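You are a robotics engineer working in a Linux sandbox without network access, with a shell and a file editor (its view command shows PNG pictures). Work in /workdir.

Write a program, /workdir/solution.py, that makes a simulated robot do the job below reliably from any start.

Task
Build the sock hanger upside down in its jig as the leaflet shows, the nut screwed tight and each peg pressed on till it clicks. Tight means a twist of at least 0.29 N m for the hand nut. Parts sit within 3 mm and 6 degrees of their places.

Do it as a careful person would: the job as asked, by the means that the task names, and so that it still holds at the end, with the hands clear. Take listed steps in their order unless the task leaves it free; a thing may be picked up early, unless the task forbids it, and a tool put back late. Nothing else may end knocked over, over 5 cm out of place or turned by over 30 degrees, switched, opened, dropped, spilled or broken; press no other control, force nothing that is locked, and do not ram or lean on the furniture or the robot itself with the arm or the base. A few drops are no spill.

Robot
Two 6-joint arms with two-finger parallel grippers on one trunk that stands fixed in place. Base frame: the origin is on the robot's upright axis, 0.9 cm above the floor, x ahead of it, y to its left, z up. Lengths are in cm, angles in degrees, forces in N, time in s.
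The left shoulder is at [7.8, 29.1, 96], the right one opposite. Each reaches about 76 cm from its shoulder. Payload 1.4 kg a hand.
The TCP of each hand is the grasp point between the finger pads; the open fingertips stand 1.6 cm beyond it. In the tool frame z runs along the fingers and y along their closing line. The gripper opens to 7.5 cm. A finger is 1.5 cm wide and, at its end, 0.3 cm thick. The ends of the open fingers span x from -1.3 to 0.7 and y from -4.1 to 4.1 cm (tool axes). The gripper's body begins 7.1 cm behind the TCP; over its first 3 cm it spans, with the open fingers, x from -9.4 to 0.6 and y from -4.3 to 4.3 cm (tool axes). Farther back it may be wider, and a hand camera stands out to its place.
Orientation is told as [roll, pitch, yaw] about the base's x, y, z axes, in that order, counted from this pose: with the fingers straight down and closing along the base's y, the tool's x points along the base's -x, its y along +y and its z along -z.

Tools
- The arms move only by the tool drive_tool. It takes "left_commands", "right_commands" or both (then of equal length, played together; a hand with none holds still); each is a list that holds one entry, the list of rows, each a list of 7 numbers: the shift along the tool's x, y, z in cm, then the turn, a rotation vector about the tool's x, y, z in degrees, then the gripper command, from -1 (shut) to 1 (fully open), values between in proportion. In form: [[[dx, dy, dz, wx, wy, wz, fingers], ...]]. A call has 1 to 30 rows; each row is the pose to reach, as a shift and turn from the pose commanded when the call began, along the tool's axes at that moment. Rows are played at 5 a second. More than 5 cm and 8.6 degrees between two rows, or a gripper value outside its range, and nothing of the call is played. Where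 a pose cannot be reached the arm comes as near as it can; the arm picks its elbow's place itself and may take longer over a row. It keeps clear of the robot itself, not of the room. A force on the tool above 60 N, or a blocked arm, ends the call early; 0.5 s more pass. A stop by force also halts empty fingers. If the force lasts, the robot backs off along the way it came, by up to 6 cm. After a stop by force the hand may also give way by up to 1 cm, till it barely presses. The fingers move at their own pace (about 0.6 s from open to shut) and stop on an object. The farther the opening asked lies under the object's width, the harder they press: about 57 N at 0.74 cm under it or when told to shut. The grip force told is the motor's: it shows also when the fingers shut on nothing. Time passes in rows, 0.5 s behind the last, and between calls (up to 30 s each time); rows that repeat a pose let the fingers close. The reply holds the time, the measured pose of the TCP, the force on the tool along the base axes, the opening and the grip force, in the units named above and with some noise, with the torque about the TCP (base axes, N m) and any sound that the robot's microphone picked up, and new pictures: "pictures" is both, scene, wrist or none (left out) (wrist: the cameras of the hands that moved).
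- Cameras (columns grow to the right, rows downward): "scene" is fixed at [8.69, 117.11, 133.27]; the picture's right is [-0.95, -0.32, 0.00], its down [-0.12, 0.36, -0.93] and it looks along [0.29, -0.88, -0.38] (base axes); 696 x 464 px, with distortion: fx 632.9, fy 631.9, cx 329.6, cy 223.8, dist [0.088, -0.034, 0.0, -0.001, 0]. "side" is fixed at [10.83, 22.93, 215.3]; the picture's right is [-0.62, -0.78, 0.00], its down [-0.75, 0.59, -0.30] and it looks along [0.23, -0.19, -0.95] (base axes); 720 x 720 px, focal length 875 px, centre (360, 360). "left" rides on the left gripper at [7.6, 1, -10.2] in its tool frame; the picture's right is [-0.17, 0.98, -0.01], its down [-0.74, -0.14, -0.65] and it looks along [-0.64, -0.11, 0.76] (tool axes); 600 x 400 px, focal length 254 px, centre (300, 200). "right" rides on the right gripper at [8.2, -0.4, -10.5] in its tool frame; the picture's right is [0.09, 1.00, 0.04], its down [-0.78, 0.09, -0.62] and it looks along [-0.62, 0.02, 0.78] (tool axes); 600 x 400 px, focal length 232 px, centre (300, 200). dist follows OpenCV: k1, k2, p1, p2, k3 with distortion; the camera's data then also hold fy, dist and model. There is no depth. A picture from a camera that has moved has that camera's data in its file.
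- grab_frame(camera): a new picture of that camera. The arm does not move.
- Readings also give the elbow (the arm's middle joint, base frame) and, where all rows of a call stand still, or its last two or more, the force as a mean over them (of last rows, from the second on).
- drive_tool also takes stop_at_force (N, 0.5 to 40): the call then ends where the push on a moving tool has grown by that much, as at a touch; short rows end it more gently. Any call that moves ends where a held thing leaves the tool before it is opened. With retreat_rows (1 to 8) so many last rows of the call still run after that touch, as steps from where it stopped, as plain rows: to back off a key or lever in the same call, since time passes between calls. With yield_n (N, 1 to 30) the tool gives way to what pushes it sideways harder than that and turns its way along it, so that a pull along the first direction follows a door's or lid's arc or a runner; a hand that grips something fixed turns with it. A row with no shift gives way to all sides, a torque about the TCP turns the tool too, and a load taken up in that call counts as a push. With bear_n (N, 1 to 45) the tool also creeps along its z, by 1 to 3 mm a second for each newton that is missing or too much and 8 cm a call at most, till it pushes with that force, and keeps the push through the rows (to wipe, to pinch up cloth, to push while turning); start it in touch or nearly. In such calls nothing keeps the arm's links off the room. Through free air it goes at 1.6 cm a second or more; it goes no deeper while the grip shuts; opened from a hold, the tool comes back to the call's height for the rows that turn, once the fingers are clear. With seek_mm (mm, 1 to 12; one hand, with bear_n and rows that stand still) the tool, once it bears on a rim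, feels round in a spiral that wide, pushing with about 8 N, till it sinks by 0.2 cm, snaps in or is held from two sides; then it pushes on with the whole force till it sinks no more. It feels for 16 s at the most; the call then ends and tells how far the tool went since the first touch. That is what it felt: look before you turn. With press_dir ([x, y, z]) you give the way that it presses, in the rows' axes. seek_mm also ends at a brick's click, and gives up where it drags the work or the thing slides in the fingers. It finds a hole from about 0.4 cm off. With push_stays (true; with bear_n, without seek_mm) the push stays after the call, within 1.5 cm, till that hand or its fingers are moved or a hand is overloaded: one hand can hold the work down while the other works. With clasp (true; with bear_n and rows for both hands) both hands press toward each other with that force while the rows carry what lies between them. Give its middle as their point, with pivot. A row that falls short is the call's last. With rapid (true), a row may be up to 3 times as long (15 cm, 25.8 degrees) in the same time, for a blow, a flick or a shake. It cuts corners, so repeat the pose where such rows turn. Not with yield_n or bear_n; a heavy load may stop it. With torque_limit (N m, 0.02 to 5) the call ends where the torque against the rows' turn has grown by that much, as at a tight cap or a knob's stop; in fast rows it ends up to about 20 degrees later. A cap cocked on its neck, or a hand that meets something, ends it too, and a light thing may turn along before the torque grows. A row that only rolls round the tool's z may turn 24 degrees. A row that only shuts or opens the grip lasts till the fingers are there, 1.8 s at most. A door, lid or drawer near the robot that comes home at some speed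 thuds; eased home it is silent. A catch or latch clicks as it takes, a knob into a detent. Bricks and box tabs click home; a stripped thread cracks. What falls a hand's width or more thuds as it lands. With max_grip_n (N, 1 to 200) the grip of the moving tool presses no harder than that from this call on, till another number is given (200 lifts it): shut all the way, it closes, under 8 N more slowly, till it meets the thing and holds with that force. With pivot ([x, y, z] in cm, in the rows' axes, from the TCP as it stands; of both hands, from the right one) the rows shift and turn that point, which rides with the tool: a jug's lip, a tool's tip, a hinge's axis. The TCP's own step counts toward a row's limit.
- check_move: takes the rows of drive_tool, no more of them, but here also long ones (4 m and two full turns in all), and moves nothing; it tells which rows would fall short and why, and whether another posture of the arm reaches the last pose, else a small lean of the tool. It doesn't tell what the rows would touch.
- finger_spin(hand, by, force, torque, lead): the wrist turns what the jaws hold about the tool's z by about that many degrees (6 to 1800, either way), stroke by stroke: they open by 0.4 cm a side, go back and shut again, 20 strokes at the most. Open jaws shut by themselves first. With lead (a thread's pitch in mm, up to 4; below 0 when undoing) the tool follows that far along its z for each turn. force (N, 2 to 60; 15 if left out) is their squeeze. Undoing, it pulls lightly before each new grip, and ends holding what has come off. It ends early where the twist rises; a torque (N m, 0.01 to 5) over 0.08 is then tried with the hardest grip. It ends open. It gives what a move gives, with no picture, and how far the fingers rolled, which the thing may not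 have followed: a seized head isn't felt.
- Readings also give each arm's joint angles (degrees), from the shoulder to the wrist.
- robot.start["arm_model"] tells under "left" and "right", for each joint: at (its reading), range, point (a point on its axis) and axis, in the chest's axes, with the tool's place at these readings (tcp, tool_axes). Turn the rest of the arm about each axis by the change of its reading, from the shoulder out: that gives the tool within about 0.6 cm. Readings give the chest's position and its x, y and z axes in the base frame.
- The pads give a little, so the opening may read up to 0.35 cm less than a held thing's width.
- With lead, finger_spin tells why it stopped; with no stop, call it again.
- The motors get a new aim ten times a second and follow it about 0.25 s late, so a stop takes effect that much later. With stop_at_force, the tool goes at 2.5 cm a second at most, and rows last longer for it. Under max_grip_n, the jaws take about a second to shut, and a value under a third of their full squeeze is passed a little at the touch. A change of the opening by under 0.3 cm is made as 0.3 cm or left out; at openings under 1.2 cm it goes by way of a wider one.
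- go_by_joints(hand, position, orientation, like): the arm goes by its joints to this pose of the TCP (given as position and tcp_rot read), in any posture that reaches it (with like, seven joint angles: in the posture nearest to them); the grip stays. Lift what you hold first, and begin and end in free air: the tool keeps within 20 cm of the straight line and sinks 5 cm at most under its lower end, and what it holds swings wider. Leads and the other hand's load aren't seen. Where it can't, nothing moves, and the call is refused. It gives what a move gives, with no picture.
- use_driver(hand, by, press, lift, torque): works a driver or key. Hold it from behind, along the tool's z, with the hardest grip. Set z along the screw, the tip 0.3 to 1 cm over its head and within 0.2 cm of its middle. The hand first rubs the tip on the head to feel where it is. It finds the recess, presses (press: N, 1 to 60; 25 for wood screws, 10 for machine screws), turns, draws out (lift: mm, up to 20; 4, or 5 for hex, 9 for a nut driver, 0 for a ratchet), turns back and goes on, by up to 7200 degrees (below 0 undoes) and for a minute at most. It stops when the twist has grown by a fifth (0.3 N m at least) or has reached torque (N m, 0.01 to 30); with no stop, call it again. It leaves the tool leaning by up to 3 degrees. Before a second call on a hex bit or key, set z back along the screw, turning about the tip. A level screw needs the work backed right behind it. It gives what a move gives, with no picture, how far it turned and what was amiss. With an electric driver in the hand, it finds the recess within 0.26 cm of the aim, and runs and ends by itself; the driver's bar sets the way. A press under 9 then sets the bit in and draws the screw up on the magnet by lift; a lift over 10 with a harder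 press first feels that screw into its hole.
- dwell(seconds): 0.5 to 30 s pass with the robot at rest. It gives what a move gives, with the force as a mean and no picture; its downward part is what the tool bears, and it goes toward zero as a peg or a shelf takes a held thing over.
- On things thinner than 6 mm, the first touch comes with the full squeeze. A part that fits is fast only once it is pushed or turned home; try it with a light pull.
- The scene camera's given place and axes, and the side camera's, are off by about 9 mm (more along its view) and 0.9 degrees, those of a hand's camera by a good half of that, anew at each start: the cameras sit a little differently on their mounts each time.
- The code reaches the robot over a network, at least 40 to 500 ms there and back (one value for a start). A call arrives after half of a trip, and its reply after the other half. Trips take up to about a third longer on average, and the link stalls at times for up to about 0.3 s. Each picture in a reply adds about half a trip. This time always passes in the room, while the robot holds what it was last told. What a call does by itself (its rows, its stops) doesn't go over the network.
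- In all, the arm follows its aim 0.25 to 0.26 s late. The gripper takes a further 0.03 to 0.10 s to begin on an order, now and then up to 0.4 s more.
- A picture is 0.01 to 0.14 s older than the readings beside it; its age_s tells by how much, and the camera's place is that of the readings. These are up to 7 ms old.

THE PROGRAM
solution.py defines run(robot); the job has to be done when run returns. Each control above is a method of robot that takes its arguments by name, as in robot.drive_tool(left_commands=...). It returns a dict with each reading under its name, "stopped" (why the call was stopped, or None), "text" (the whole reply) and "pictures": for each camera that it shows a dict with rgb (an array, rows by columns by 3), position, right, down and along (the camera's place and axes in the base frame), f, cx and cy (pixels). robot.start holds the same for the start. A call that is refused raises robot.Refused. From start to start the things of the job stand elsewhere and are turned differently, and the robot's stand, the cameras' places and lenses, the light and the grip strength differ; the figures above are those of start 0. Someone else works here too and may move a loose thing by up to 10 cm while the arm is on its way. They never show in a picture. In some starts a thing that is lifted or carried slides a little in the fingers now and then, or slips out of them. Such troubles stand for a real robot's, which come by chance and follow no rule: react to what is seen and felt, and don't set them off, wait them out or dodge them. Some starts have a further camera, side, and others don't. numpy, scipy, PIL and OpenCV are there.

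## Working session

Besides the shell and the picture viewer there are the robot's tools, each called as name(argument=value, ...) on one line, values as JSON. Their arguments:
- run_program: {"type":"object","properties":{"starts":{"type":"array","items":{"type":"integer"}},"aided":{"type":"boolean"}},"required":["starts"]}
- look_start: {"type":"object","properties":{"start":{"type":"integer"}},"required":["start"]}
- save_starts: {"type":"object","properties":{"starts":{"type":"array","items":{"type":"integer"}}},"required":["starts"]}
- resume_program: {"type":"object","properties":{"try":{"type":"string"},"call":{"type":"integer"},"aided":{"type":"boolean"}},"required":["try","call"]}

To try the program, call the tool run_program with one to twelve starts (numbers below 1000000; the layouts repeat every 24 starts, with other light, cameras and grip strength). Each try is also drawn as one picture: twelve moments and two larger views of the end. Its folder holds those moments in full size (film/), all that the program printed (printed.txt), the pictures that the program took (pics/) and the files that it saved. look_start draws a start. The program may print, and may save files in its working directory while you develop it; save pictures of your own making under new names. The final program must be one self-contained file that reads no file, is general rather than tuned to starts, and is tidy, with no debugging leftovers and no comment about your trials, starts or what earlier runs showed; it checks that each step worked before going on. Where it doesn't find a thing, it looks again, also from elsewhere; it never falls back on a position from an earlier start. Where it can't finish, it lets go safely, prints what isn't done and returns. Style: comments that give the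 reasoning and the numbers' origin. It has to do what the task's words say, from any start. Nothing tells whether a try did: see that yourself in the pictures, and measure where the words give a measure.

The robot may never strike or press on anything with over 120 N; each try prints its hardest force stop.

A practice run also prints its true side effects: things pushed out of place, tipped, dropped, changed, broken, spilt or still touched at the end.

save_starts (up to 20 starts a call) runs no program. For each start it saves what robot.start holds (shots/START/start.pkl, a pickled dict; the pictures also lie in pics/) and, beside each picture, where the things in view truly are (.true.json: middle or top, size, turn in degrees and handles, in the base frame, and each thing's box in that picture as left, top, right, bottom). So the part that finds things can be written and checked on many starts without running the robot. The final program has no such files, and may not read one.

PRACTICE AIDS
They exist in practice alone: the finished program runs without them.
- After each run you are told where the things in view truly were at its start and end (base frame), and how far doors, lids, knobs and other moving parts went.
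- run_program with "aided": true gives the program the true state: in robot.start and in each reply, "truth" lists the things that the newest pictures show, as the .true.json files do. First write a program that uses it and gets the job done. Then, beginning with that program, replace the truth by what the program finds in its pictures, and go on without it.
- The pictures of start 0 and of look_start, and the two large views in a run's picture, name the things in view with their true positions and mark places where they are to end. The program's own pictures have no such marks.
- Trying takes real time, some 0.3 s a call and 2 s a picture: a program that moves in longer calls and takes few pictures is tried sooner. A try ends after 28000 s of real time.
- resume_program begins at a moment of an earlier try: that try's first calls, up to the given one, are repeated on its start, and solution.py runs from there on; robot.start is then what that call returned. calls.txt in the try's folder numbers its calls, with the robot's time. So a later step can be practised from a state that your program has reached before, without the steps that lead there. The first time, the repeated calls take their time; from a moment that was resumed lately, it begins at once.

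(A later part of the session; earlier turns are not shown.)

View /workdir/runs/066_start100/film.png

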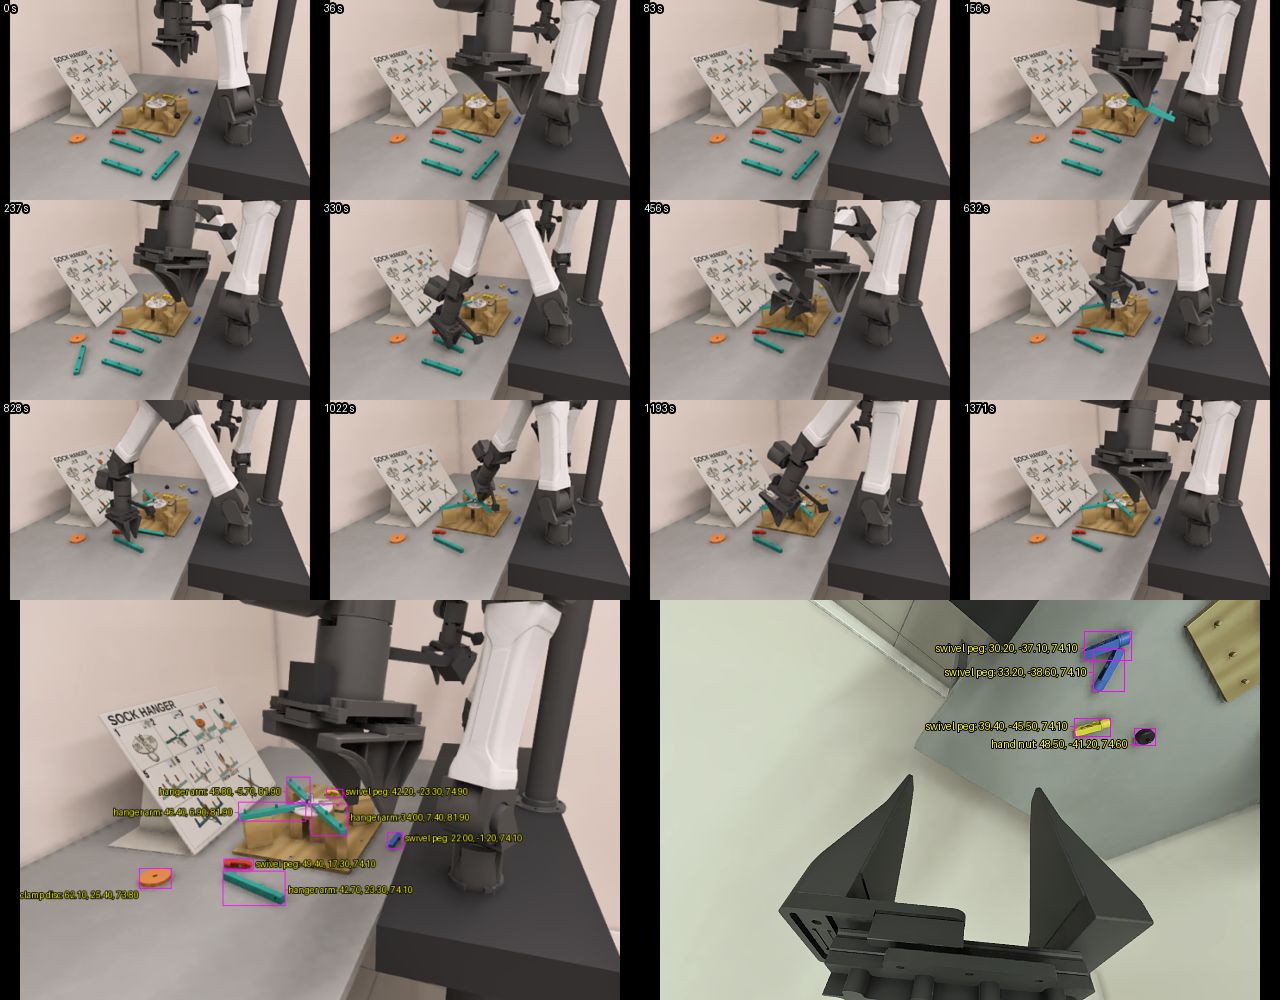

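View /workdir/runs/066_start69/film.png

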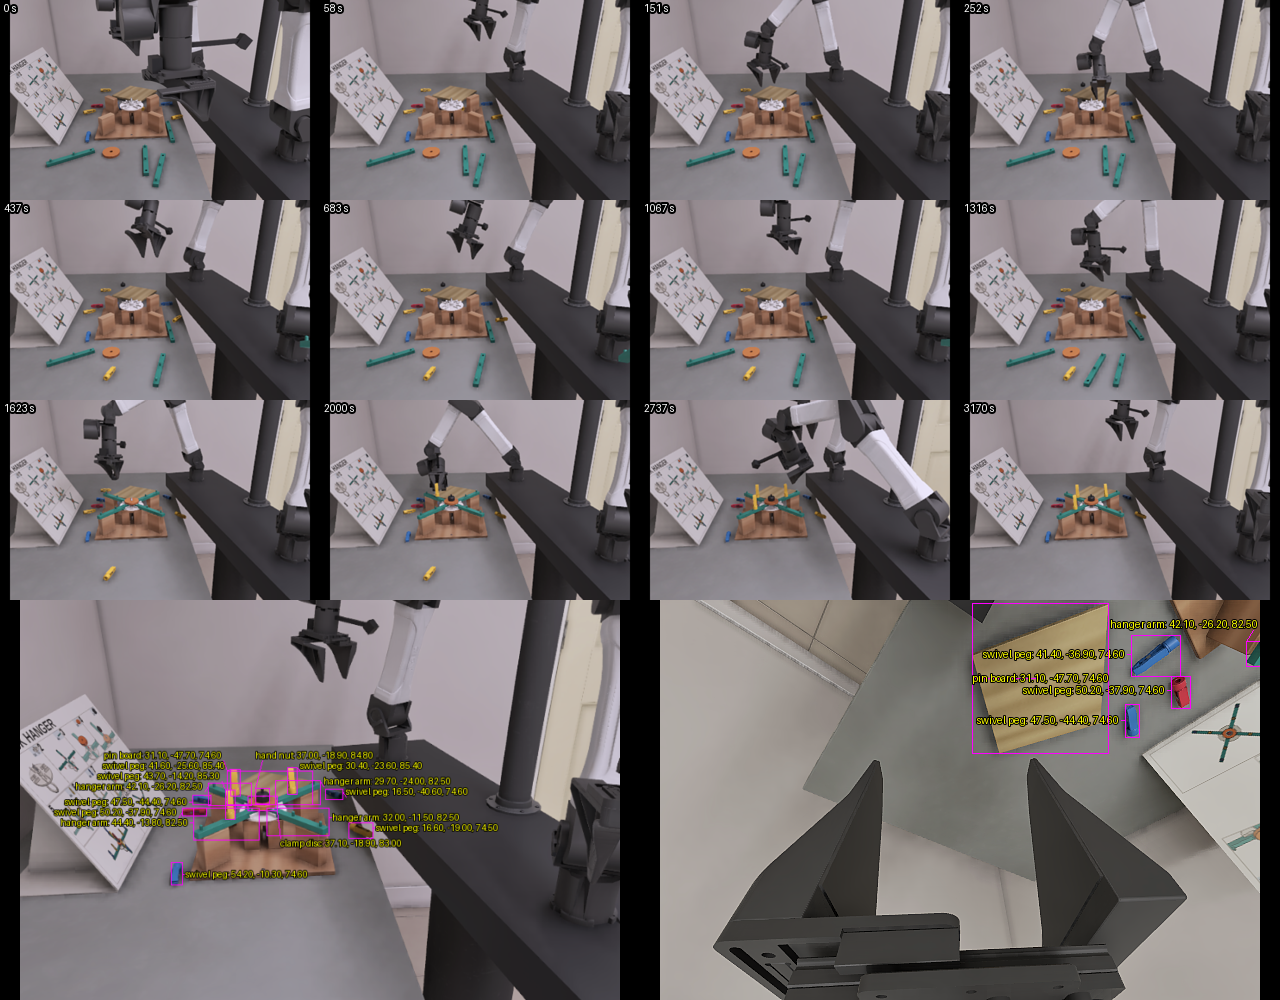

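```bash
cd /workdir && cat dev/p.py; ls runs/066_start100/pics | tail -5; ls runs/066_start100/pics | grep png | wc -l; python dev/p.py 066_100 6 0.42 175:247:2
```

```text
import sys,glob,cv2,numpy as np
run,st=sys.argv[1].split('_'); cols=int(sys.argv[2]); k=float(sys.argv[3]); idx=[]
F=sorted(glob.glob(f'/workdir/runs/{run}_start{st}/pics/*.png'),key=lambda f:(int(f.split('/')[-1].split('_')[0]),f))
for a in sys.argv[4:]:
    idx+= list(range(*map(int,a.split(':')))) if ':' in a else [int(a)]
ims=[]
for i in idx:
    for f in F[i:i+1]:
        im=cv2.resize(cv2.imread(f),(int(600*k),int(400*k)),interpolation=cv2.INTER_AREA if k<1 else cv2.INTER_CUBIC)
        cv2.putText(im,'%d: '%i+f.split('/')[-1][:-4].replace('right','r').replace('left','l'),(3,im.shape[0]-5),0,0.45,(0,255,255),1); ims.append(im)
while len(ims)%cols: ims.append(ims[0]*0)
cv2.imwrite('/workdir/pics/'+__import__('os').environ.get('OUT','m')+'.png',np.vstack([np.hstack(ims[i:i+cols]) for i in range(0,len(ims),cols)]))
754_left.png
755_left.json
755_left.png
757_left.json
757_left.png
247
```

```bash
cd /workdir && cat src/70_job.py
```

```text
# ---------------------------------------------------------------------------
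# The job, in the leaflet's order: the arms on the hub's pins, the disc, the
# nut, yellow pegs on the inner studs, blue ones on the outer, red on the nut
# ---------------------------------------------------------------------------

class Job(Fastener):
    RISKY = 11  # what a grip costs whose fingers come down 40 degrees askew, or brush another part

    def __init__(self, robot):
        super().__init__(robot)
        self.planner, self.seats, self.troubles = Raker(self), {}, (Setback, robot.Refused)
        self.ready, self.strokes_left = set(), 50

    def seats_for(self, material, built):
        """The leaflet's places for the parts of a colour, on what has been built so far."""
        if material == "teal":
            places = [(self.hub, pose(axes=turn(Z * 90 * k)) @ pose(X * (PIN_RADIUS - ARM_HOLE))) for k in range(4)]
        elif material == "orange":
            places = [(self.hub, pose(Z * ARM_HEIGHT))]
        elif material == "dark":
            places = [(built["orange"][0].part, pose(Z * DISC_HEIGHT))]
        elif material == "red":
            places = [(built["dark"][0].part, pose(Z * NUT_HEIGHT))]
        else:
            places = [(arm.part, pose((ARM_STUDS[material], 0, ARM_HEIGHT))) for arm in built["teal"]]
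        return [Seat(*place) for place in places]

    def confirm(self, hand, seat):
        """Check that a part shows on its seat, from other sides too if need be. If not, it is loose again, or lost."""
        part, picture = seat.part, hand.picture()
        for attempt in range(4):
            if attempt:
                hand, picture = self.inspect(self.middle(part))
            for thing in (self.jig, seat.base):
                self.track(hand, picture, thing)
            there, free = (self.fit(hand, picture, part, doubt(slack, 8 * slack)) for slack in (0, 0.4))
            shift = norm(apply(free.pose, self.hole(part)) - apply(there.start, self.hole(part)))
            moved = free.support > 0.7 and free.merit > there.merit + 0.12
            askew = moved and shift > {"peg": 0.7, "nut": 1.2}.get(part.kind, 0.4)  # less, and its pin may still hold it
            dbg("  CONFIRM", "%.2f/%.2f %.2f/%.2f shift %.2f" % (there.support, free.support, there.merit, free.merit, shift), truth_of(part, self.scale))  #DBG
            if askew and attempt:
                break
            if moved and not askew and part.kind in ("peg", "nut"):  # till they are fast, one may lean, the other stand high
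                part.frame = free.pose if part.kind == "peg" else nudged(part.pose, Z * (free.pose - part.pose)[2, 3])
                self.estimator.put(part, doubt(0.2, 3), seat.base)
            if not askew and self.track(hand, picture, part) or part.kind == "peg" and seat.fast:
                return
        seat.part, seat.fast, part.mounted = None, False, False
        if askew:
            part.frame = free.pose
            self.estimator.put(part, doubt(0.2, 3), seat.base)
        else:
            self.lose(part)
        raise Setback(f"the {part.kind} did not stay on its seat")

    def mount(self, leg):
        hand, part, seat = leg.hand, leg.part, leg.seat
        part.kind = KIT[part.material][0]  # however it stood
        if part.kind == "peg":
            seat.fast = self.plug(leg)
        else:
            self.thread(leg)
        if part.kind in ("arm", "disc"):
            self.lower(leg)
            seat.fast = True
        self.let_go(hand, seat)
        self.confirm(hand, seat)

    def carry(self, leg):
        style = leg.hand, leg.grasp.yaw, leg.grasp.tilt
        toll = self.planner.mistrust[style] + 3
        self.planner.mistrust[style] += toll  # it stays only if the leg fails
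        self.pick(leg)
        if leg.seat:
            self.mount(leg)
            self.planner.mistrust.clear()
        else:
            if leg.end is not None:
                self.lay_down(leg.hand, leg.end)
            self.planner.mistrust[style] -= toll

    def rake(self, part, seats):
        """Slide a part along till it is easy to grip; tells whether there was a way to."""
        raked = False
        while part and self.strokes_left and (stroke := self.planner.stroke_for(part)):
            raked = True
            self.strokes_left -= 1
            if stroke.fetch:
                self.planner.mistrust[stroke.hand] += 0.5  # if it gets nowhere, the other hand is to try
                self.carry(stroke.fetch)
            elif (part := self.stroke(part, stroke)) and (leg := self.planner.plan(part, seats, True)) and leg.risk < self.RISKY - 3:
                break
        for hand in self.hands:
            if hand.held:
                self.lay_down(hand, self.planner.spot_for(hand))
        return raked

    def make_ready(self):
        """Clear the jig, and fetch what is out of reach or would be once the hanger stands; tells whether all is ready."""
        built, ghosts = {}, []
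        for material, (kind, count) in KIT.items():
            self.gather(material, count)
            seats = built[material] = self.seats_for(material, built)
            for seat in seats:
                seat.part = Thing(kind, SHAPES[kind], material, seat.pose(self.scale))
                seat.part.mounted = True
                ghosts.append(seat.part)
            for part in self.loose(material):
                if part not in self.ready and self.fetch(part, seats, ghosts):
                    return False
                self.ready.add(part)
        return True

    def fetch(self, part, seats, ghosts):
        """Take a part a step toward the open table if it lies in the jig, or badly; tells whether it did."""
        later, in_jig = self.planner.sure_plan(part, seats, ghosts), self.heights(self.middle(part)[None], ("jig",))[0]
        hemmed_in = in_jig or not later or later.risk > 5 and norm(part.position - self.jig.position) < 22
        now = hemmed_in and self.planner.plan(part, seats, True, direct=False)
        if hemmed_in: dbg("CLEAR?", part.material, part.position, later and round(later.risk, 1), now and round(now.risk, 1))  #DBG
        leg = now if now and (in_jig or not later or later.risk > now.risk + 3) else later
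        if (not leg or leg.risk > self.RISKY) and self.rake(part, seats):
            return True
        if leg is not later:
            self.carry(leg)
        return leg is not later

    def advance(self, material, seats):
        """Take a loose part of a colour one step toward one of these seats."""
        self.gather(material, len(seats), 1)
        parts = self.loose(material)
        # Far seats first: the hand has to reach over the near ones.
        for seat in sorted(seats, key=lambda seat: -norm(seat.pose(self.scale)[:2, 3])):
            for relays, limit in ((False, 9), (True, math.inf)):
                legs = [self.planner.plan(part, [seat], relays) for part in parts]
                legs = [leg for leg in legs if leg and leg.cost < limit]
                if legs:
                    leg = min(legs, key=lambda leg: leg.cost)
                    if leg.risk < self.RISKY + 3 or not self.rake(leg.part, seats):
                        self.carry(leg)
                    return
        if not any(self.rake(part, seats) for part in parts):
            for part in parts:
                self.scan(*self.inspect(self.middle(part)))
            raise Setback(f"no {material} {KIT[material][0]} is in sight and in reach")

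    def find_hanger(self):
        """Make sure, from several sides if need be, that the hanger still sits in its jig."""
        for _ in range(5):
            hand, _ = self.inspect(self.hub.position + Z * 2)
            self.rattle(5)
            self.hanger_seen = any(self.look(hand, [self.jig] + self.hanger)[1:])
            if self.hanger_seen:
                return True
        raise Mishap("the hanger has left its jig")

    def fill(self, material):
        """Take the next step with the parts of a colour; tells whether they are all fast on their seats."""
        if not self.hanger_seen and len(self.hanger) > 1:  # the bare white hub may be lost in glare
            self.find_hanger()
        seats = self.seats.setdefault(material, self.seats_for(material, self.seats))
        for seat in seats:
            if seat.part and not seat.fast:
                if seat.tried:
                    self.confirm(self.inspect(seat.part.position)[0], seat)
                seat.tried = True
                seat.fast = self.tighten(seat) if seat.part.kind == "nut" else self.press_home(seat)
                break
        else:
            if not all(seat.part for seat in seats):
                self.advance(material, [seat for seat in seats if seat.part is None])
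        checkpoint(self, material + str(sum(bool(seat.part) + bool(seat.fast) for seat in seats) / 2))  #DBG
        return all(seat.fast for seat in seats)

    def recover(self):
        """Lift the hands out of trouble, and lay down what they still hold."""
        for hand in self.hands:
            if not hand.parked:
                hand.relax()
                if not hand.held and hand.opening < hand.gap + 0.1:
                    hand.grip(hand.gap + SPARE)
                hand.move(nudged(hand.model.pose, Z * np.clip(self.table + 20 - hand.model.pose[2, 3], 0, 3.5)))
            if hand.held and hand.gap < 0.2:
                self.lose(hand.held)
                hand.held = None
            elif hand.held:
                self.lay_down(hand, self.planner.spot_for(hand))

    def persist(self, step, *arguments):
        """Repeat a step till it tells that it is done; after a setback, get clear first."""
        setback, self.looks_left = None, 120
        for _ in range(40):
            try:
                if setback:
                    self.recover()
                setback = None
                if step(*arguments):
                    return
            except self.troubles as trouble:
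                setback = trouble
                dbg("SETBACK", setback); DBG["setbacks"] += 1; assert DBG["setbacks"] < DBG["most"]  #DBG
        raise setback or Setback("it makes no headway")

    def build(self):
        for step in (self.survey, self.take_stock, self.make_ready):
            self.persist(step)
        for material in KIT:
            self.persist(self.fill, material)
        self.persist(self.find_hanger)

    def withdraw(self):
        """Put down what is still held, and park both hands clear of the work."""
        self.recover()
        for hand in self.hands:
            if not hand.parked:
                self.travel(hand, hand.park)
        return True

    def undone(self):
        counts = {material: count - sum(seat.fast for seat in self.seats.get(material, ())) for material, (_, count) in KIT.items()}
        return ", ".join(f"{count} {material} {KIT[material][0]}(s)" for material, count in counts.items() if count)


def run(robot):
    job = Job(robot)
    try:
        job.build()
        print("The sock hanger is built: the nut is tight and every peg is home.")
    except Exception as trouble:  # whatever it is, the hands still have to let go and get clear
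        print(f"Stopped ({trouble}). Not fixed in place: {job.undone()}.")
        import traceback; traceback.print_exc(file=sys.stdout)  #DBG
    try:
        job.persist(job.withdraw)
    except Exception as trouble:
        print(f"The hands are not parked ({trouble}).")
        import traceback; traceback.print_exc(file=sys.stdout)  #DBG
    final_truth(robot)  #DBG
    flush_pic()  #DBG
```

View /workdir/pics/m.png

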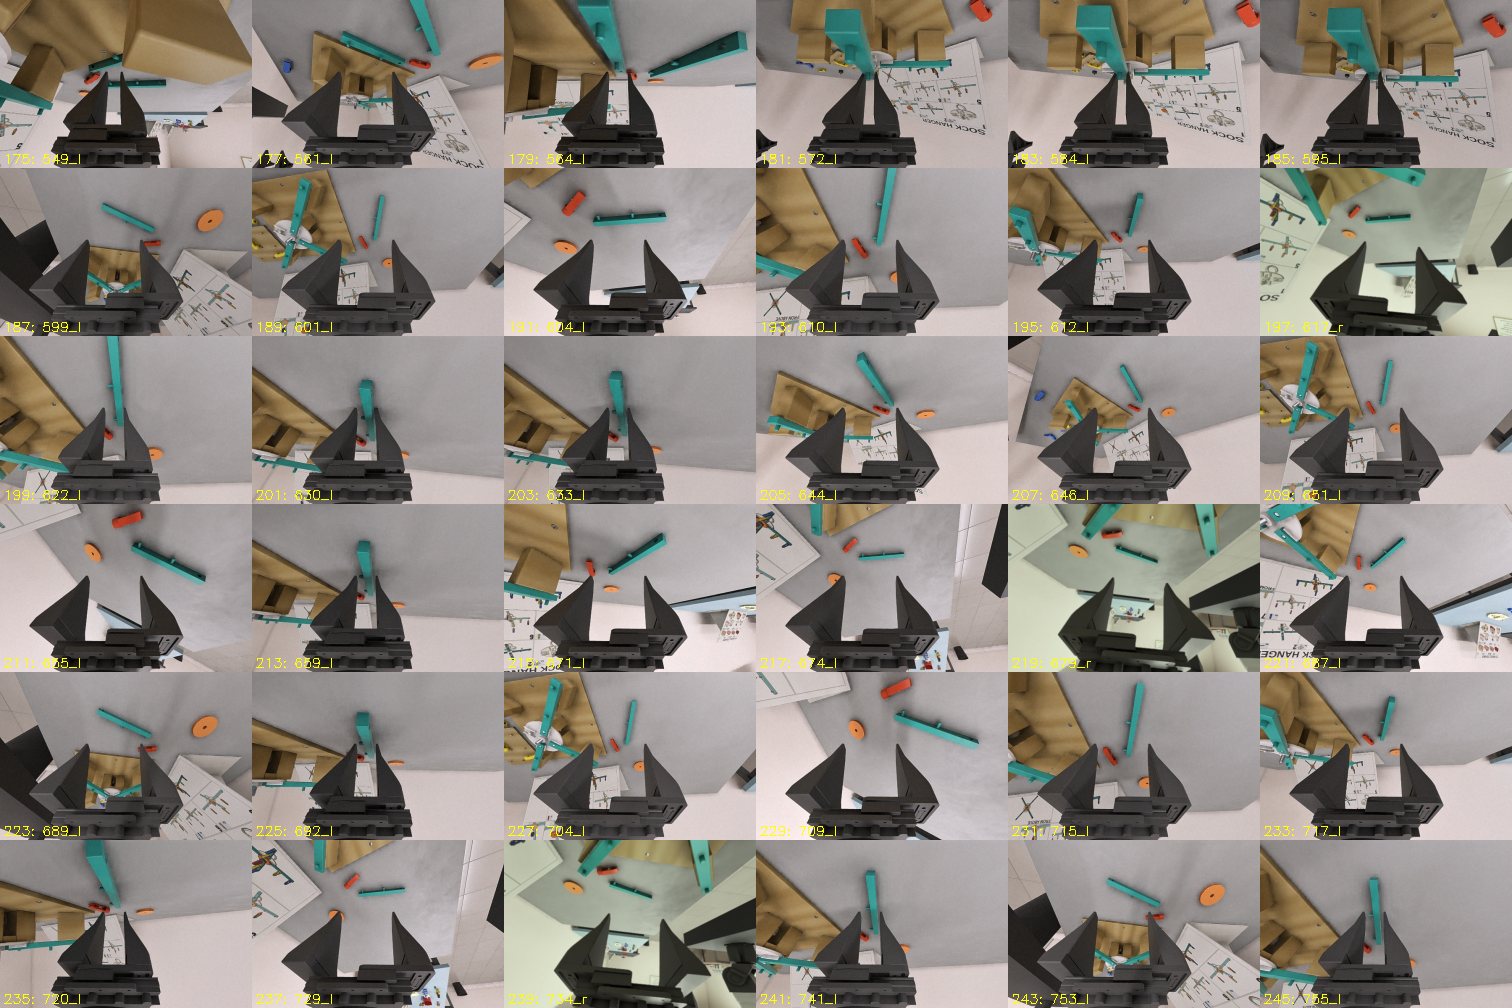

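```bash
cd /workdir && cat src/55_find.py
```

```text
# ---------------------------------------------------------------------------
# Finding things. Colours, seen from above, say roughly where a thing may lie;
# only a fit of its edges makes it count as found.
# ---------------------------------------------------------------------------

KIT = {"teal": ("arm", 4), "orange": ("disc", 1), "dark": ("nut", 1),
       "yellow": ("peg", 4), "blue": ("peg", 4), "red": ("peg", 1)}
# How a part rests on a level top, with its middle over the origin. A peg's jaws hang 3 degrees below its socket.
RESTS = dict.fromkeys(PARTS, pose()) | {"peg": pose((-PEG_LENGTH / 2, 0, PEG_RADIUS + 0.07), turn(Y * 93))}


def footprint(points, yaw, cell, rim):
    """A template of the points' hull, seen from above: it adds up to 1 inside, and to -1 on a rim around it."""
    half = int((norm(points[:, :2]).max() + rim) / cell) + 2
    inside = np.zeros((2 * half + 1,) * 2, np.uint8)
    cells = (points @ turn(Z * yaw).T)[:, :2] / cell + half
    cv2.fillConvexPoly(inside, cv2.convexHull(np.int32(cells * 8)), 1, shift=3)
    around = (ndimage.distance_transform_edt(inside == 0) <= rim / cell) & (inside == 0)
    return np.float32(inside / inside.sum() - around / max(around.sum(), 1))


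def level_grid(middle, reach, cell):
    steps = np.arange(-reach, reach + cell / 2, cell)
    return np.stack([*np.meshgrid(steps + middle[0], steps + middle[1]), np.zeros((len(steps),) * 2)], -1)


def seen_from_above(picture, image, points):
    """An image's values at a grid of points in the room; 0 outside the picture."""
    pixels, depth = picture.project(points)
    return cv2.remap(np.float32(image), np.float32(pixels), None, cv2.INTER_LINEAR) * (depth > 2)


def best_places(scores, grid, yaws, count, apart):
    """The highest peaks of a stack of score maps, one for each yaw: score, position and yaw."""
    top = scores.max(0)
    for _ in range(count):
        at = np.unravel_index(top.argmax(), top.shape)
        yield top[at], grid[at], yaws[scores[(slice(None), *at)].argmax()]
        top[norm(grid - grid[at]) < apart] = -np.inf


def leaflet_layers():
    """The leaflet shows as print higher up, and as paper that is paler than the table before and beside it."""
    def strip(z, y0, y1, ahead=0.0):
        x = z * math.tan(LEAFLET_LEAN * RAD) + ahead
        return box(x - 0.7, x + 0.7, y0, y1, z, z)[0]

    layers = [("print", strip(z, -20, 20), 0, 1) for z in (11, 16, 21)]
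    for sign in (1, -1):
        layers.append(("white", strip(0, -21, 21, 1.4 * sign), 0, 2 * sign))
        layers += [("white", strip(4, end * (21 - 0.5 * sign), end * (21 - 4 * sign)), 0, 0.6 * sign) for end in (1, -1)]
    return layers


class Finder(Workplace):
    def __init__(self, robot):
        super().__init__(robot)
        self.ground, self.eyes, self.last_seen, self.glimpses = None, [], {}, {}
        self.looks_left = 0  # for searching, in the job's present step

    def recall(self, hand, picture):
        """Put an arm's model back to where a picture was taken."""
        self.estimator.arm_moved(hand.model, picture.joints)
        picture.pose = hand.model.camera

    def find_fixture(self, views, kind, material, layers, period, table):
        """Search all pictures at once. A layer is (material, points of a level outline, width of its rim, weight)."""
        grid, yaws = level_grid((45, 0), 80, 1.0), np.arange(0, period, 5)
        scores = np.zeros((len(yaws), *grid.shape[:2]))
        clear = [~(picture.hidden | picture.mask(self.things + [self.shelf], self.scale, 3)) for _, picture in views]
        votes = {look: [(2 * likeness(picture.rgb, look) - 1) * free for (_, picture), free in zip(views, clear)]
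                 for look in {layer[0] for layer in layers}}
        for look, points, rim, weight in layers:
            level = grid + Z * (table + points[0, 2])
            total, count = (sum(seen_from_above(picture, image, level) for (_, picture), image in zip(views, images))
                            for images in (votes[look], clear))
            evidence = np.float32(total / (count + 1))
            scores += [weight * cv2.filter2D(evidence, -1, footprint(points, yaw, 1.0, rim)) for yaw in yaws]
        if kind == "leaflet":  # it faces the robot and can't stand in the jig
            scores[np.abs(angle_gap(yaws[:, None, None], np.arctan2(grid[..., 1], grid[..., 0]) / RAD)) > 45] = -np.inf
            scores[:, norm((grid - self.jig.position)[..., :2]) < 18] = -np.inf
        found = []
        for _, position, yaw in best_places(scores, grid, yaws, 3, 5):
            thing = Thing(kind, SHAPES[kind], material, pose(position + Z * table, turn(Z * yaw)), scales=kind != "leaflet")
            slack = doubt((1.3, 1.3, 1.0 if kind == "jig" else 0.02), (0.05, 5 if kind == "leaflet" else 0.05, 3), turn(Z * yaw))
            worth = []
            for hand, picture in views:
                self.recall(hand, picture)
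                fit = self.fit(hand, picture, thing, slack)
                worth.append(fit.support**2 * fit.outline)
            found.append((sum(worth), thing, worth))
        _, thing, worth = max(found, key=lambda entry: entry[0])
        dbg("fixture", kind, [(round(f[0]), f[1].position, round(heading(f[1].pose[:3, 0]))) for f in found])  #DBG
        if kind == "board" and not self.shows_pins([views[index] for index in np.argsort(worth)[-3:]], thing, slack):
            thing.shape = UPTURNED_BOARD
        self.estimator.put(thing, slack, self.jig)
        # Weak evidence first, while the arms' errors are large; the leaflet's print is easily taken for its edge.
        for scatter, index in itertools.product((200, 60 if kind == "leaflet" else 15), np.argsort(worth)[::-1]):
            self.recall(*views[index])
            thing.trust += self.track(*views[index], thing, scatter, 0.45)
        if not thing.trust and kind != "leaflet":  # an unsure leaflet is still worth keeping clear of
            self.estimator.forget(thing)
            return None
        return thing

    def shows_pins(self, views, board, slack):
        """Whether the board has dark specks where its pins should be, and none between them."""
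        pins, specks = np.array([solid.mean((0, 1)) for solid in BOARD[1:]]) * self.scale, ([], [])
        for hand, picture in views:
            self.recall(hand, picture)
            frame, patch = self.fit(hand, picture, board, slack).pose, np.ones((7, 7))
            dark = cv2.dilate(cv2.morphologyEx(picture.rgb[..., 0], cv2.MORPH_BLACKHAT, patch), patch)
            for found, points in zip(specks, (pins, pins * (0.5, 0.5, 1))):
                found += filter(None, seen_from_above(picture, (dark + 1) * ~picture.hidden, apply(frame, points)[None])[0])
        dbg("pins", [np.median(s) for s in specks])  #DBG
        return not all(specks) or np.median(specks[0]) - np.median(specks[1]) > 15  # of 255: pins give 30 to 90, grain under 10

    def find_fixtures(self, views):
        """Find the jig with its hub, the pin board and the leaflet."""
        plate, top = SHAPES["jig"].corners[0][4:], circle(4, DECK)
        self.jig = self.find_fixture(views, "jig", "wood", [("wood", plate, 4, 1), ("white", top, 0, 0.5)], 90, TABLE_GUESS)
        if self.jig is None:
            raise Setback("the jig is not in sight")
        self.hub = Thing("hub", SHAPES["hub"], "white", self.jig.pose @ pose(Z * DECK * self.scale))
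        self.hub.mounted = True
        self.estimator.put(self.hub, doubt((0.08, 0.08, 0.03), (0.1, 0.1, 0.8)), self.jig)
        self.find_fixture(views, "board", "wood", [("wood", SHAPES["board"].corners[0][4:], 3, 1)], 90, self.table)
        self.find_fixture(views, "leaflet", "white", leaflet_layers(), 360, self.table)

    def heights(self, points, kinds=("jig", "board"), but=None):
        """The height above the table of what lies under each point, up to a part's thickness above the plates."""
        levels = np.arange(0.1, 2.6, 0.2) * self.scale
        probes = (points[:, None] * (1, 1, 0) + np.outer(self.table + levels, Z)).reshape(-1, 3)
        filled = np.zeros(len(probes), bool)
        for thing in self.things:
            if thing is not but and thing.holder is None and thing.kind in kinds:
                filled |= thing.shape.distances(apply(inverse(thing.pose), probes) / self.scale, 0.1) < 0
        return (filled.reshape(len(points), -1) * (levels + 0.1 * self.scale)).max(1)

    def resting(self, kind, position, yaw, but=None):
        """The pose of a part that lies there with its middle lowest, and its doubt, which is larger near a step."""
        frame = pose((*position[:2], self.table), turn(Z * yaw))
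        rest = pose(RESTS[kind][:3, 3] * self.scale, RESTS[kind][:3, :3])
        cloud = apply(rest, CLOUDS[kind] * self.scale)
        even = np.ptp(self.heights(apply(frame, cloud * (1.05, 1.2, 1)), ("jig", "board", *PARTS), but)) < 0.1
        lift, tilt = (0.03, 0.5) if even else (0.2, 3 if kind == "arm" else 7)
        spin = (12, max(tilt, 2), 7) if kind == "peg" else (tilt, tilt, 5)
        along = np.linspace(cloud[:, 0].min(), cloud[:, 0].max(), 21)
        under = np.minimum(self.heights(apply(frame, np.outer(along, X))), PLATE * self.scale)
        slopes = np.linspace(-0.3, 0.3, 31)
        middles = (under - np.outer(slopes, along)).max(1)
        propped = pose(Z * middles.min(), turn(-Y * math.atan(slopes[middles.argmin()]) / RAD))
        return frame @ propped @ rest, doubt((0.35, 0.35, lift), spin, frame[:3, :3])

    def other_ways(self, part):
        """Poses that look much like a part's own: the same way round, and end for end."""
        ends = [part.pose]
        if part.kind in ("arm", "peg"):
            middle = Z * PEG_LENGTH / 2 * self.scale if part.kind == "peg" else 0 * Z
            along = part.pose[:3, 2 if part.kind == "peg" else 0]
            aside = unit(np.cross(Z, along))
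            flip = turn(180 * np.cross(along, aside)) @ turn(aside * 6 * (part.kind == "peg"))
            ends.append(nudged(part.pose @ pose(middle), 0, turn_of(flip)) @ pose(-middle))
        rolls = range(0, 180, {"peg": 90, "standing peg": 45}.get(part.kind, 180))
        return [[end @ pose(axes=turn(Z * roll)) for roll in rolls] for end in ends]

    def try_ways(self, hand, picture, part, slack):
        """The best fit for each way round of a part."""
        others = [thing for thing in self.screens() if thing is not part]
        fits = []
        for frames in self.other_ways(part):
            twins = [Thing(part.kind, part.shape, part.material, frame) for frame in frames]
            for twin in twins:
                twin.tints = part.tints
            fits.append(max((self.estimator.fit(hand.model, picture, twin, others, slack) for twin in twins),
                            key=lambda fit: fit.merit))
        return fits

    def review(self, hand, picture, part):
        """Check a loose part against a picture: is it still there, and which way round? Tells whether it was seen."""
        middle = self.middle(part)
        if not picture.contains(middle):
            return False
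        sharpness = min(picture.focal[0] / norm(middle - picture.pose[:3, 3]) / 10, 1.5)**2  # 1 at 10 pixels a cm
        fits = self.try_ways(hand, picture, part, doubt((0.2, 0.2, 0.1), 5 if part.kind == "peg" else 2))
        weight = sharpness * min(fit.shown for fit in fits)**2
        support = max(fit.support for fit in fits)
        part.trust = min(part.trust + weight * np.interp(support, (0.35, 0.6, 0.8), (-3, 0, 1)), 2)
        dbg("      review", part.material, middle, "w %.2f" % weight, [(round(f.support, 2), round(f.merit, 2)) for f in fits], "trust %.1f bias %.2f" % (part.trust, part.bias))  #DBG
        if part.trust < 0:
            self.lose(part)
        if support < 0.6:
            return False
        part.bias = min(part.bias + weight * (fits[0].merit - fits[-1].merit), 0.3)
        best = fits[0] if part.bias >= 0 else fits[-1]
        if not np.allclose(best.start, part.pose) and (part.bias < 0 or weight > 0.4):
            self.enter(part, best.start)
        part.bias = abs(part.bias)
        self.estimator.loosen(part, doubt((0.05, 0.05, 0.01), 0.5))
        if self.track(hand, picture, part):
            return True
        self.enter(part, best.pose)  # it has been pushed a little
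        return self.track(hand, picture, part)

    def lose(self, part):
        self.last_seen[part.material] = self.glimpses[part.material] = self.middle(part)
        self.estimator.forget(part)

    def enter(self, part, frame):
        middle = apply(frame, part.shape.middle * self.scale)
        part.frame = frame
        yaw = heading(frame[:3, 2 if part.kind == "peg" else 0])
        self.estimator.put(part, self.resting(part.kind, middle, yaw, part)[1], self.jig)

    def discover(self, hand, picture, material):
        """Enter the parts of one colour that a picture shows and that aren't known yet."""
        kind = KIT[material][0]
        outline = apply(RESTS[kind], CLOUDS[kind]) * self.scale
        height = self.table + outline[:, 2].mean()
        like = likeness(picture.rgb, material)
        if material in ("yellow", "orange", "red"):  # on and near wood, only what is more vivid than the wood counts
            wood = self.jig.tints.get(hand.side, COLOURS["wood"][::2])
            hue, saturation, _ = hsv(picture.rgb)
            like *= ramp(np.abs(angle_gap(hue, wood[0])) / 50 + saturation - wood[1], 0.1, 0.25)
        blind = picture.hidden | picture.mask([self.shelf] + [t for t in self.things if t.kind == "leaflet"], self.scale, 3)
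        known = picture.mask([thing for thing in self.things if thing.kind in PARTS], self.scale, 2)
        count, labels, boxes, centres = cv2.connectedComponentsWithStats(np.uint8((like > 0.5) & ~blind & ~known))
        area = cv2.contourArea(cv2.convexHull(np.float32(outline[:, :2])))
        yaws = np.arange(0, 180, {"arm": 6, "peg": 12}.get(kind, 180))
        for label in range(1, count):
            centre = picture.on_level(centres[label], height)
            reach = norm(centre - picture.pose[:3, 3])
            share = boxes[label, cv2.CC_STAT_AREA] * (picture.project(centre)[1] / picture.focal[0])**2 / area
            if not 0.2 < share < 8 or reach > 55:
                continue
            grid = level_grid(centre, 2 * SHAPES[kind].radius + 3, 0.25)
            level = grid + Z * (height + min(self.heights(centre[None])[0], PLATE))
            blob = cv2.dilate(np.uint8(labels == label), np.ones((5, 5), np.uint8)) * like
            for _ in range(1 + int(share)):
                plan = seen_from_above(picture, blob * ~known, level)
                scores = np.array([cv2.filter2D(plan, -1, footprint(outline, yaw, 0.25, 0.5)) for yaw in yaws])
                places = [place for place in best_places(scores, grid, yaws, 2, 1.0) if place[0] > 0.2]
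                part = next(filter(None, (self.prove(hand, picture, material, *place[1:]) for place in places)), None)
                if part is None:
                    break
                known |= picture.mask([part], self.scale, 2)

    def prove(self, hand, picture, material, position, yaw):
        """Enter a part that is thought to lie there, if its edges bear that out."""
        def attempt(kind, position):
            frame, slack = self.resting(kind, position, yaw)
            fits = self.try_ways(hand, picture, Thing(kind, SHAPES[kind], material, frame), slack)
            return max(fits, key=lambda fit: fit.merit), slack

        fit, slack = attempt(KIT[material][0], position)
        if fit.thing.kind == "peg":  # one that stands looks much like one that lies farther off
            middle = self.middle(fit.thing)
            upright = attempt("standing peg", picture.on_level(picture.project(middle)[0], middle[2] + PEG_LENGTH / 2 - PEG_RADIUS))
            if upright[0].merit > fit.merit + 0.1:
                fit, slack = upright
        middle = apply(fit.pose, fit.thing.shape.middle * self.scale)
        dbg("      prove", material, fit.thing.kind, middle, "merit %.2f" % fit.merit, "sup %.2f shown %.2f out %.0f sur %.1f" % (fit.support, fit.shown, fit.outline, fit.surprise))  #DBG
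        taken = any(thing.shape.distances(apply(inverse(thing.pose), middle[None]) / self.scale, 1)[0] < 0.25
                    for thing in self.things if thing.kind in PARTS)
        if taken:
            return None
        # Where it has been glimpsed before, less of it needs to show: a part close behind the jig's block never shows whole.
        least = 0.35 if norm(middle - self.glimpses.get(material, 0)) < 3 and fit.support > 0.8 else 0.6
        if fit.support < 0.72 or fit.shown < least or fit.surprise > 5:
            if fit.support > 0.6:
                self.glimpses[material] = middle
            return None
        part = fit.thing
        self.estimator.put(part, slack, self.jig)
        self.estimator.believe(hand.model, fit, 3)
        self.review(hand, picture, part)
        return part

    def scan(self, hand, picture):
        """Bring everything that a picture shows up to date; gives the loose parts that were seen again."""
        for thing in self.things:
            if thing.kind in ("jig", "board"):
                self.track(hand, picture, thing)
        seen = [part for part in self.loose() if self.review(hand, picture, part)]
        for material, (_, count) in KIT.items():
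            if sum(t.material == material and (t.mounted or t in seen or t.holder is not None) for t in self.things) < count:
                self.discover(hand, picture, material)
        return seen

    def loose(self, material=None):
        return [thing for thing in self.things if thing.kind in PARTS and not thing.mounted
                and thing.holder is None and material in (None, thing.material)]

    def in_sight(self, eye, points):
        """Which points no fixture and no mounted part hides from an eye."""
        free = np.ones(len(points), bool)
        for thing in self.things + [self.shelf]:
            if thing.mounted or thing.kind not in PARTS:
                into, size = inverse(thing.pose), self.scale if thing.scales else 1.0
                free &= ~thing.shape.hides(apply(into, eye) / size, apply(into, points) / size)
        return free

    def inspect(self, target):
        """Take a close picture of a place, from another side than the last times; gives the hand and the picture."""
        options = []
        around = target + circle(2.2, 0.3, sides=8)
        for hand, swivel, tilt, reach in itertools.product(self.hands, (0, -35, 35, -75, 75, -90, 90), (-15, 0, 15, 30), (20, 25, 32)):
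            outward, camera = heading(target - MOUNT[hand.side]), hand.model.camera_on_tool
            axes = tool_axes(outward + swivel, tilt)
            # The place is to show a little above the picture's middle, clear of the fingers.
            eye = target - axes @ camera[:3, :3] @ turn(X * 18) @ Z * reach
            if abs(swivel) == 90:  # with the place at the picture's side, the tool can lean, and the camera gets farther out
                axes = turn(-30 * turn(Z * outward)[:, 1]) @ axes
            links = hand.model.links_for(pose(eye - axes @ camera[:3, 3], axes))
            if joint_room(hand.model.joints_for(links)) > 1:
                cost = reach / 8 + abs(swivel) / 80 + abs(tilt) / 40 + 8 * np.mean(~self.in_sight(eye, around))
                cost += sum(3 * ramp(norm(eye - old), 12, 0) for old in self.eyes[-12:]) + 0.4 * hand.parked
                options.append((cost, hand, links, eye))
        for _, hand, links, eye in sorted(options, key=lambda option: option[0]):
            if self.cost_at(hand, links, hand.OPEN, self.obstacles(hand), hand.load, 1.5) < 0.5:
                self.eyes.append(eye)
                self.travel(hand, links, None if hand.held else hand.OPEN, picture=True)
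                return hand, hand.picture()
        raise Setback("no camera can get near that place")

    def search(self, material, count):
        """Look over the table, beginning where such a part was glimpsed or last seen, till enough of them are known."""
        points = level_grid((45, 0), 80, 4).reshape(-1, 3) + Z * (self.table + 1.5)
        hull = cv2.convexHull(np.float32(self.ground))
        beyond = np.array([-cv2.pointPolygonTest(hull, (float(x), float(y)), True) for x, y, _ in points])
        order = norm(points - self.last_seen.get(material, self.jig.position)) + 3 * np.maximum(beyond, 0)
        left = (beyond < 18) & (self.heights(points) < 2)
        looked = []
        for _ in range(30):
            if len(self.loose(material)) >= count or not left.any() or not self.looks_left:
                break
            self.looks_left -= 1
            target = self.glimpses.get(material)
            if target is None or self.heights(target[None], PARTS)[0] or sum(norm(target - old) < 4 for old in looked) > 2:
                target = points[left][order[left].argmin()]
            looked.append(target)
            left &= norm(points - target) > 5
            with contextlib.suppress(Setback):
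                hand, picture = self.inspect(target)
                self.scan(hand, picture)
                eye = picture.pose[:3, 3]
                shown = seen_from_above(picture, ~picture.hidden, points[None])[0] > 0.5
                whole = [self.in_sight(eye, points + shift) for shift in circle(1.5, 0, sides=3)]
                left &= ~(shown & picture.contains(points, 25) & np.all(whole, 0) & (norm(points - eye) < 34))

    def gather(self, material, count, enough=None):
        """Make sure of this many loose parts of a colour, or of enough to go on: where and which way round they lie."""
        for _ in range(2):
            self.search(material, enough or count)
            for part, _ in itertools.product(self.loose(material), range(2)):
                if part in self.things and (part.trust < 1 or part.bias < {"arm": 0.04, "peg": 0.12}.get(part.kind, 0)):
                    with contextlib.suppress(Setback):
                        self.scan(*self.inspect(self.middle(part)))
            for part in sorted(self.loose(material), key=lambda part: -part.trust)[count:]:
                self.estimator.forget(part)  # more than the kit has

    def survey(self):
        """Calibrate the cameras, sweep them over the table from above the leaflet's height, and find everything."""
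        views = []
        for hand in self.hands:
            self.calibrate(hand)
            hand.follow([hand.park], opening=hand.OPEN, picture=True)
            views.append((hand, hand.picture()))
        for hand in self.hands:
            for outward, *others in ((45, 8, -8, 82), (0, 15, -22, 77), (-45, 15, -22, 77), (-55, 0, 3, 84), (-10, 0, 3, 84)):
                hand.follow([np.array([outward * np.sign(hand.park[0]), *others, 0, 0])], picture=True)
                views.append((hand, hand.picture()))
            hand.follow([hand.park])
        try:
            self.find_fixtures(views)
            for view in views:
                self.recall(*view)
                self.scan(*view)
        finally:
            for hand in self.hands:
                hand.read(hand.reply)
        self.mark_ground()
        return True

    def take_stock(self):
        for material, (_, count) in KIT.items():
            self.gather(material, count)
        self.mark_ground()
        dbg('STOCK', round(self.scale, 3), [(p.material, round(p.trust, 1), round(p.bias, 2)) for p in self.loose()]); checkpoint(self, 'stock')  #DBG
        return True

    def mark_ground(self):
        """The table reaches as far as things stand on it, and presumably a little farther sideways; lay_down feels for it."""
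        corners = [apply(thing.pose, thing.shape.corners[0] * self.scale) for thing in self.things if thing.trust >= 1]
        self.ground = feet = np.vstack([points[points[:, 2] < self.table + 3, :2] for points in corners])
        for thing, side in itertools.product(self.things, (70, -70)):
            if thing.kind == "leaflet" and thing.trust >= 1:  # it faces the table's front edge
                self.ground = np.vstack([self.ground, feet + 12 * turn(Z * (heading(thing.pose[:3, 0]) + side))[:2, 0]])
```

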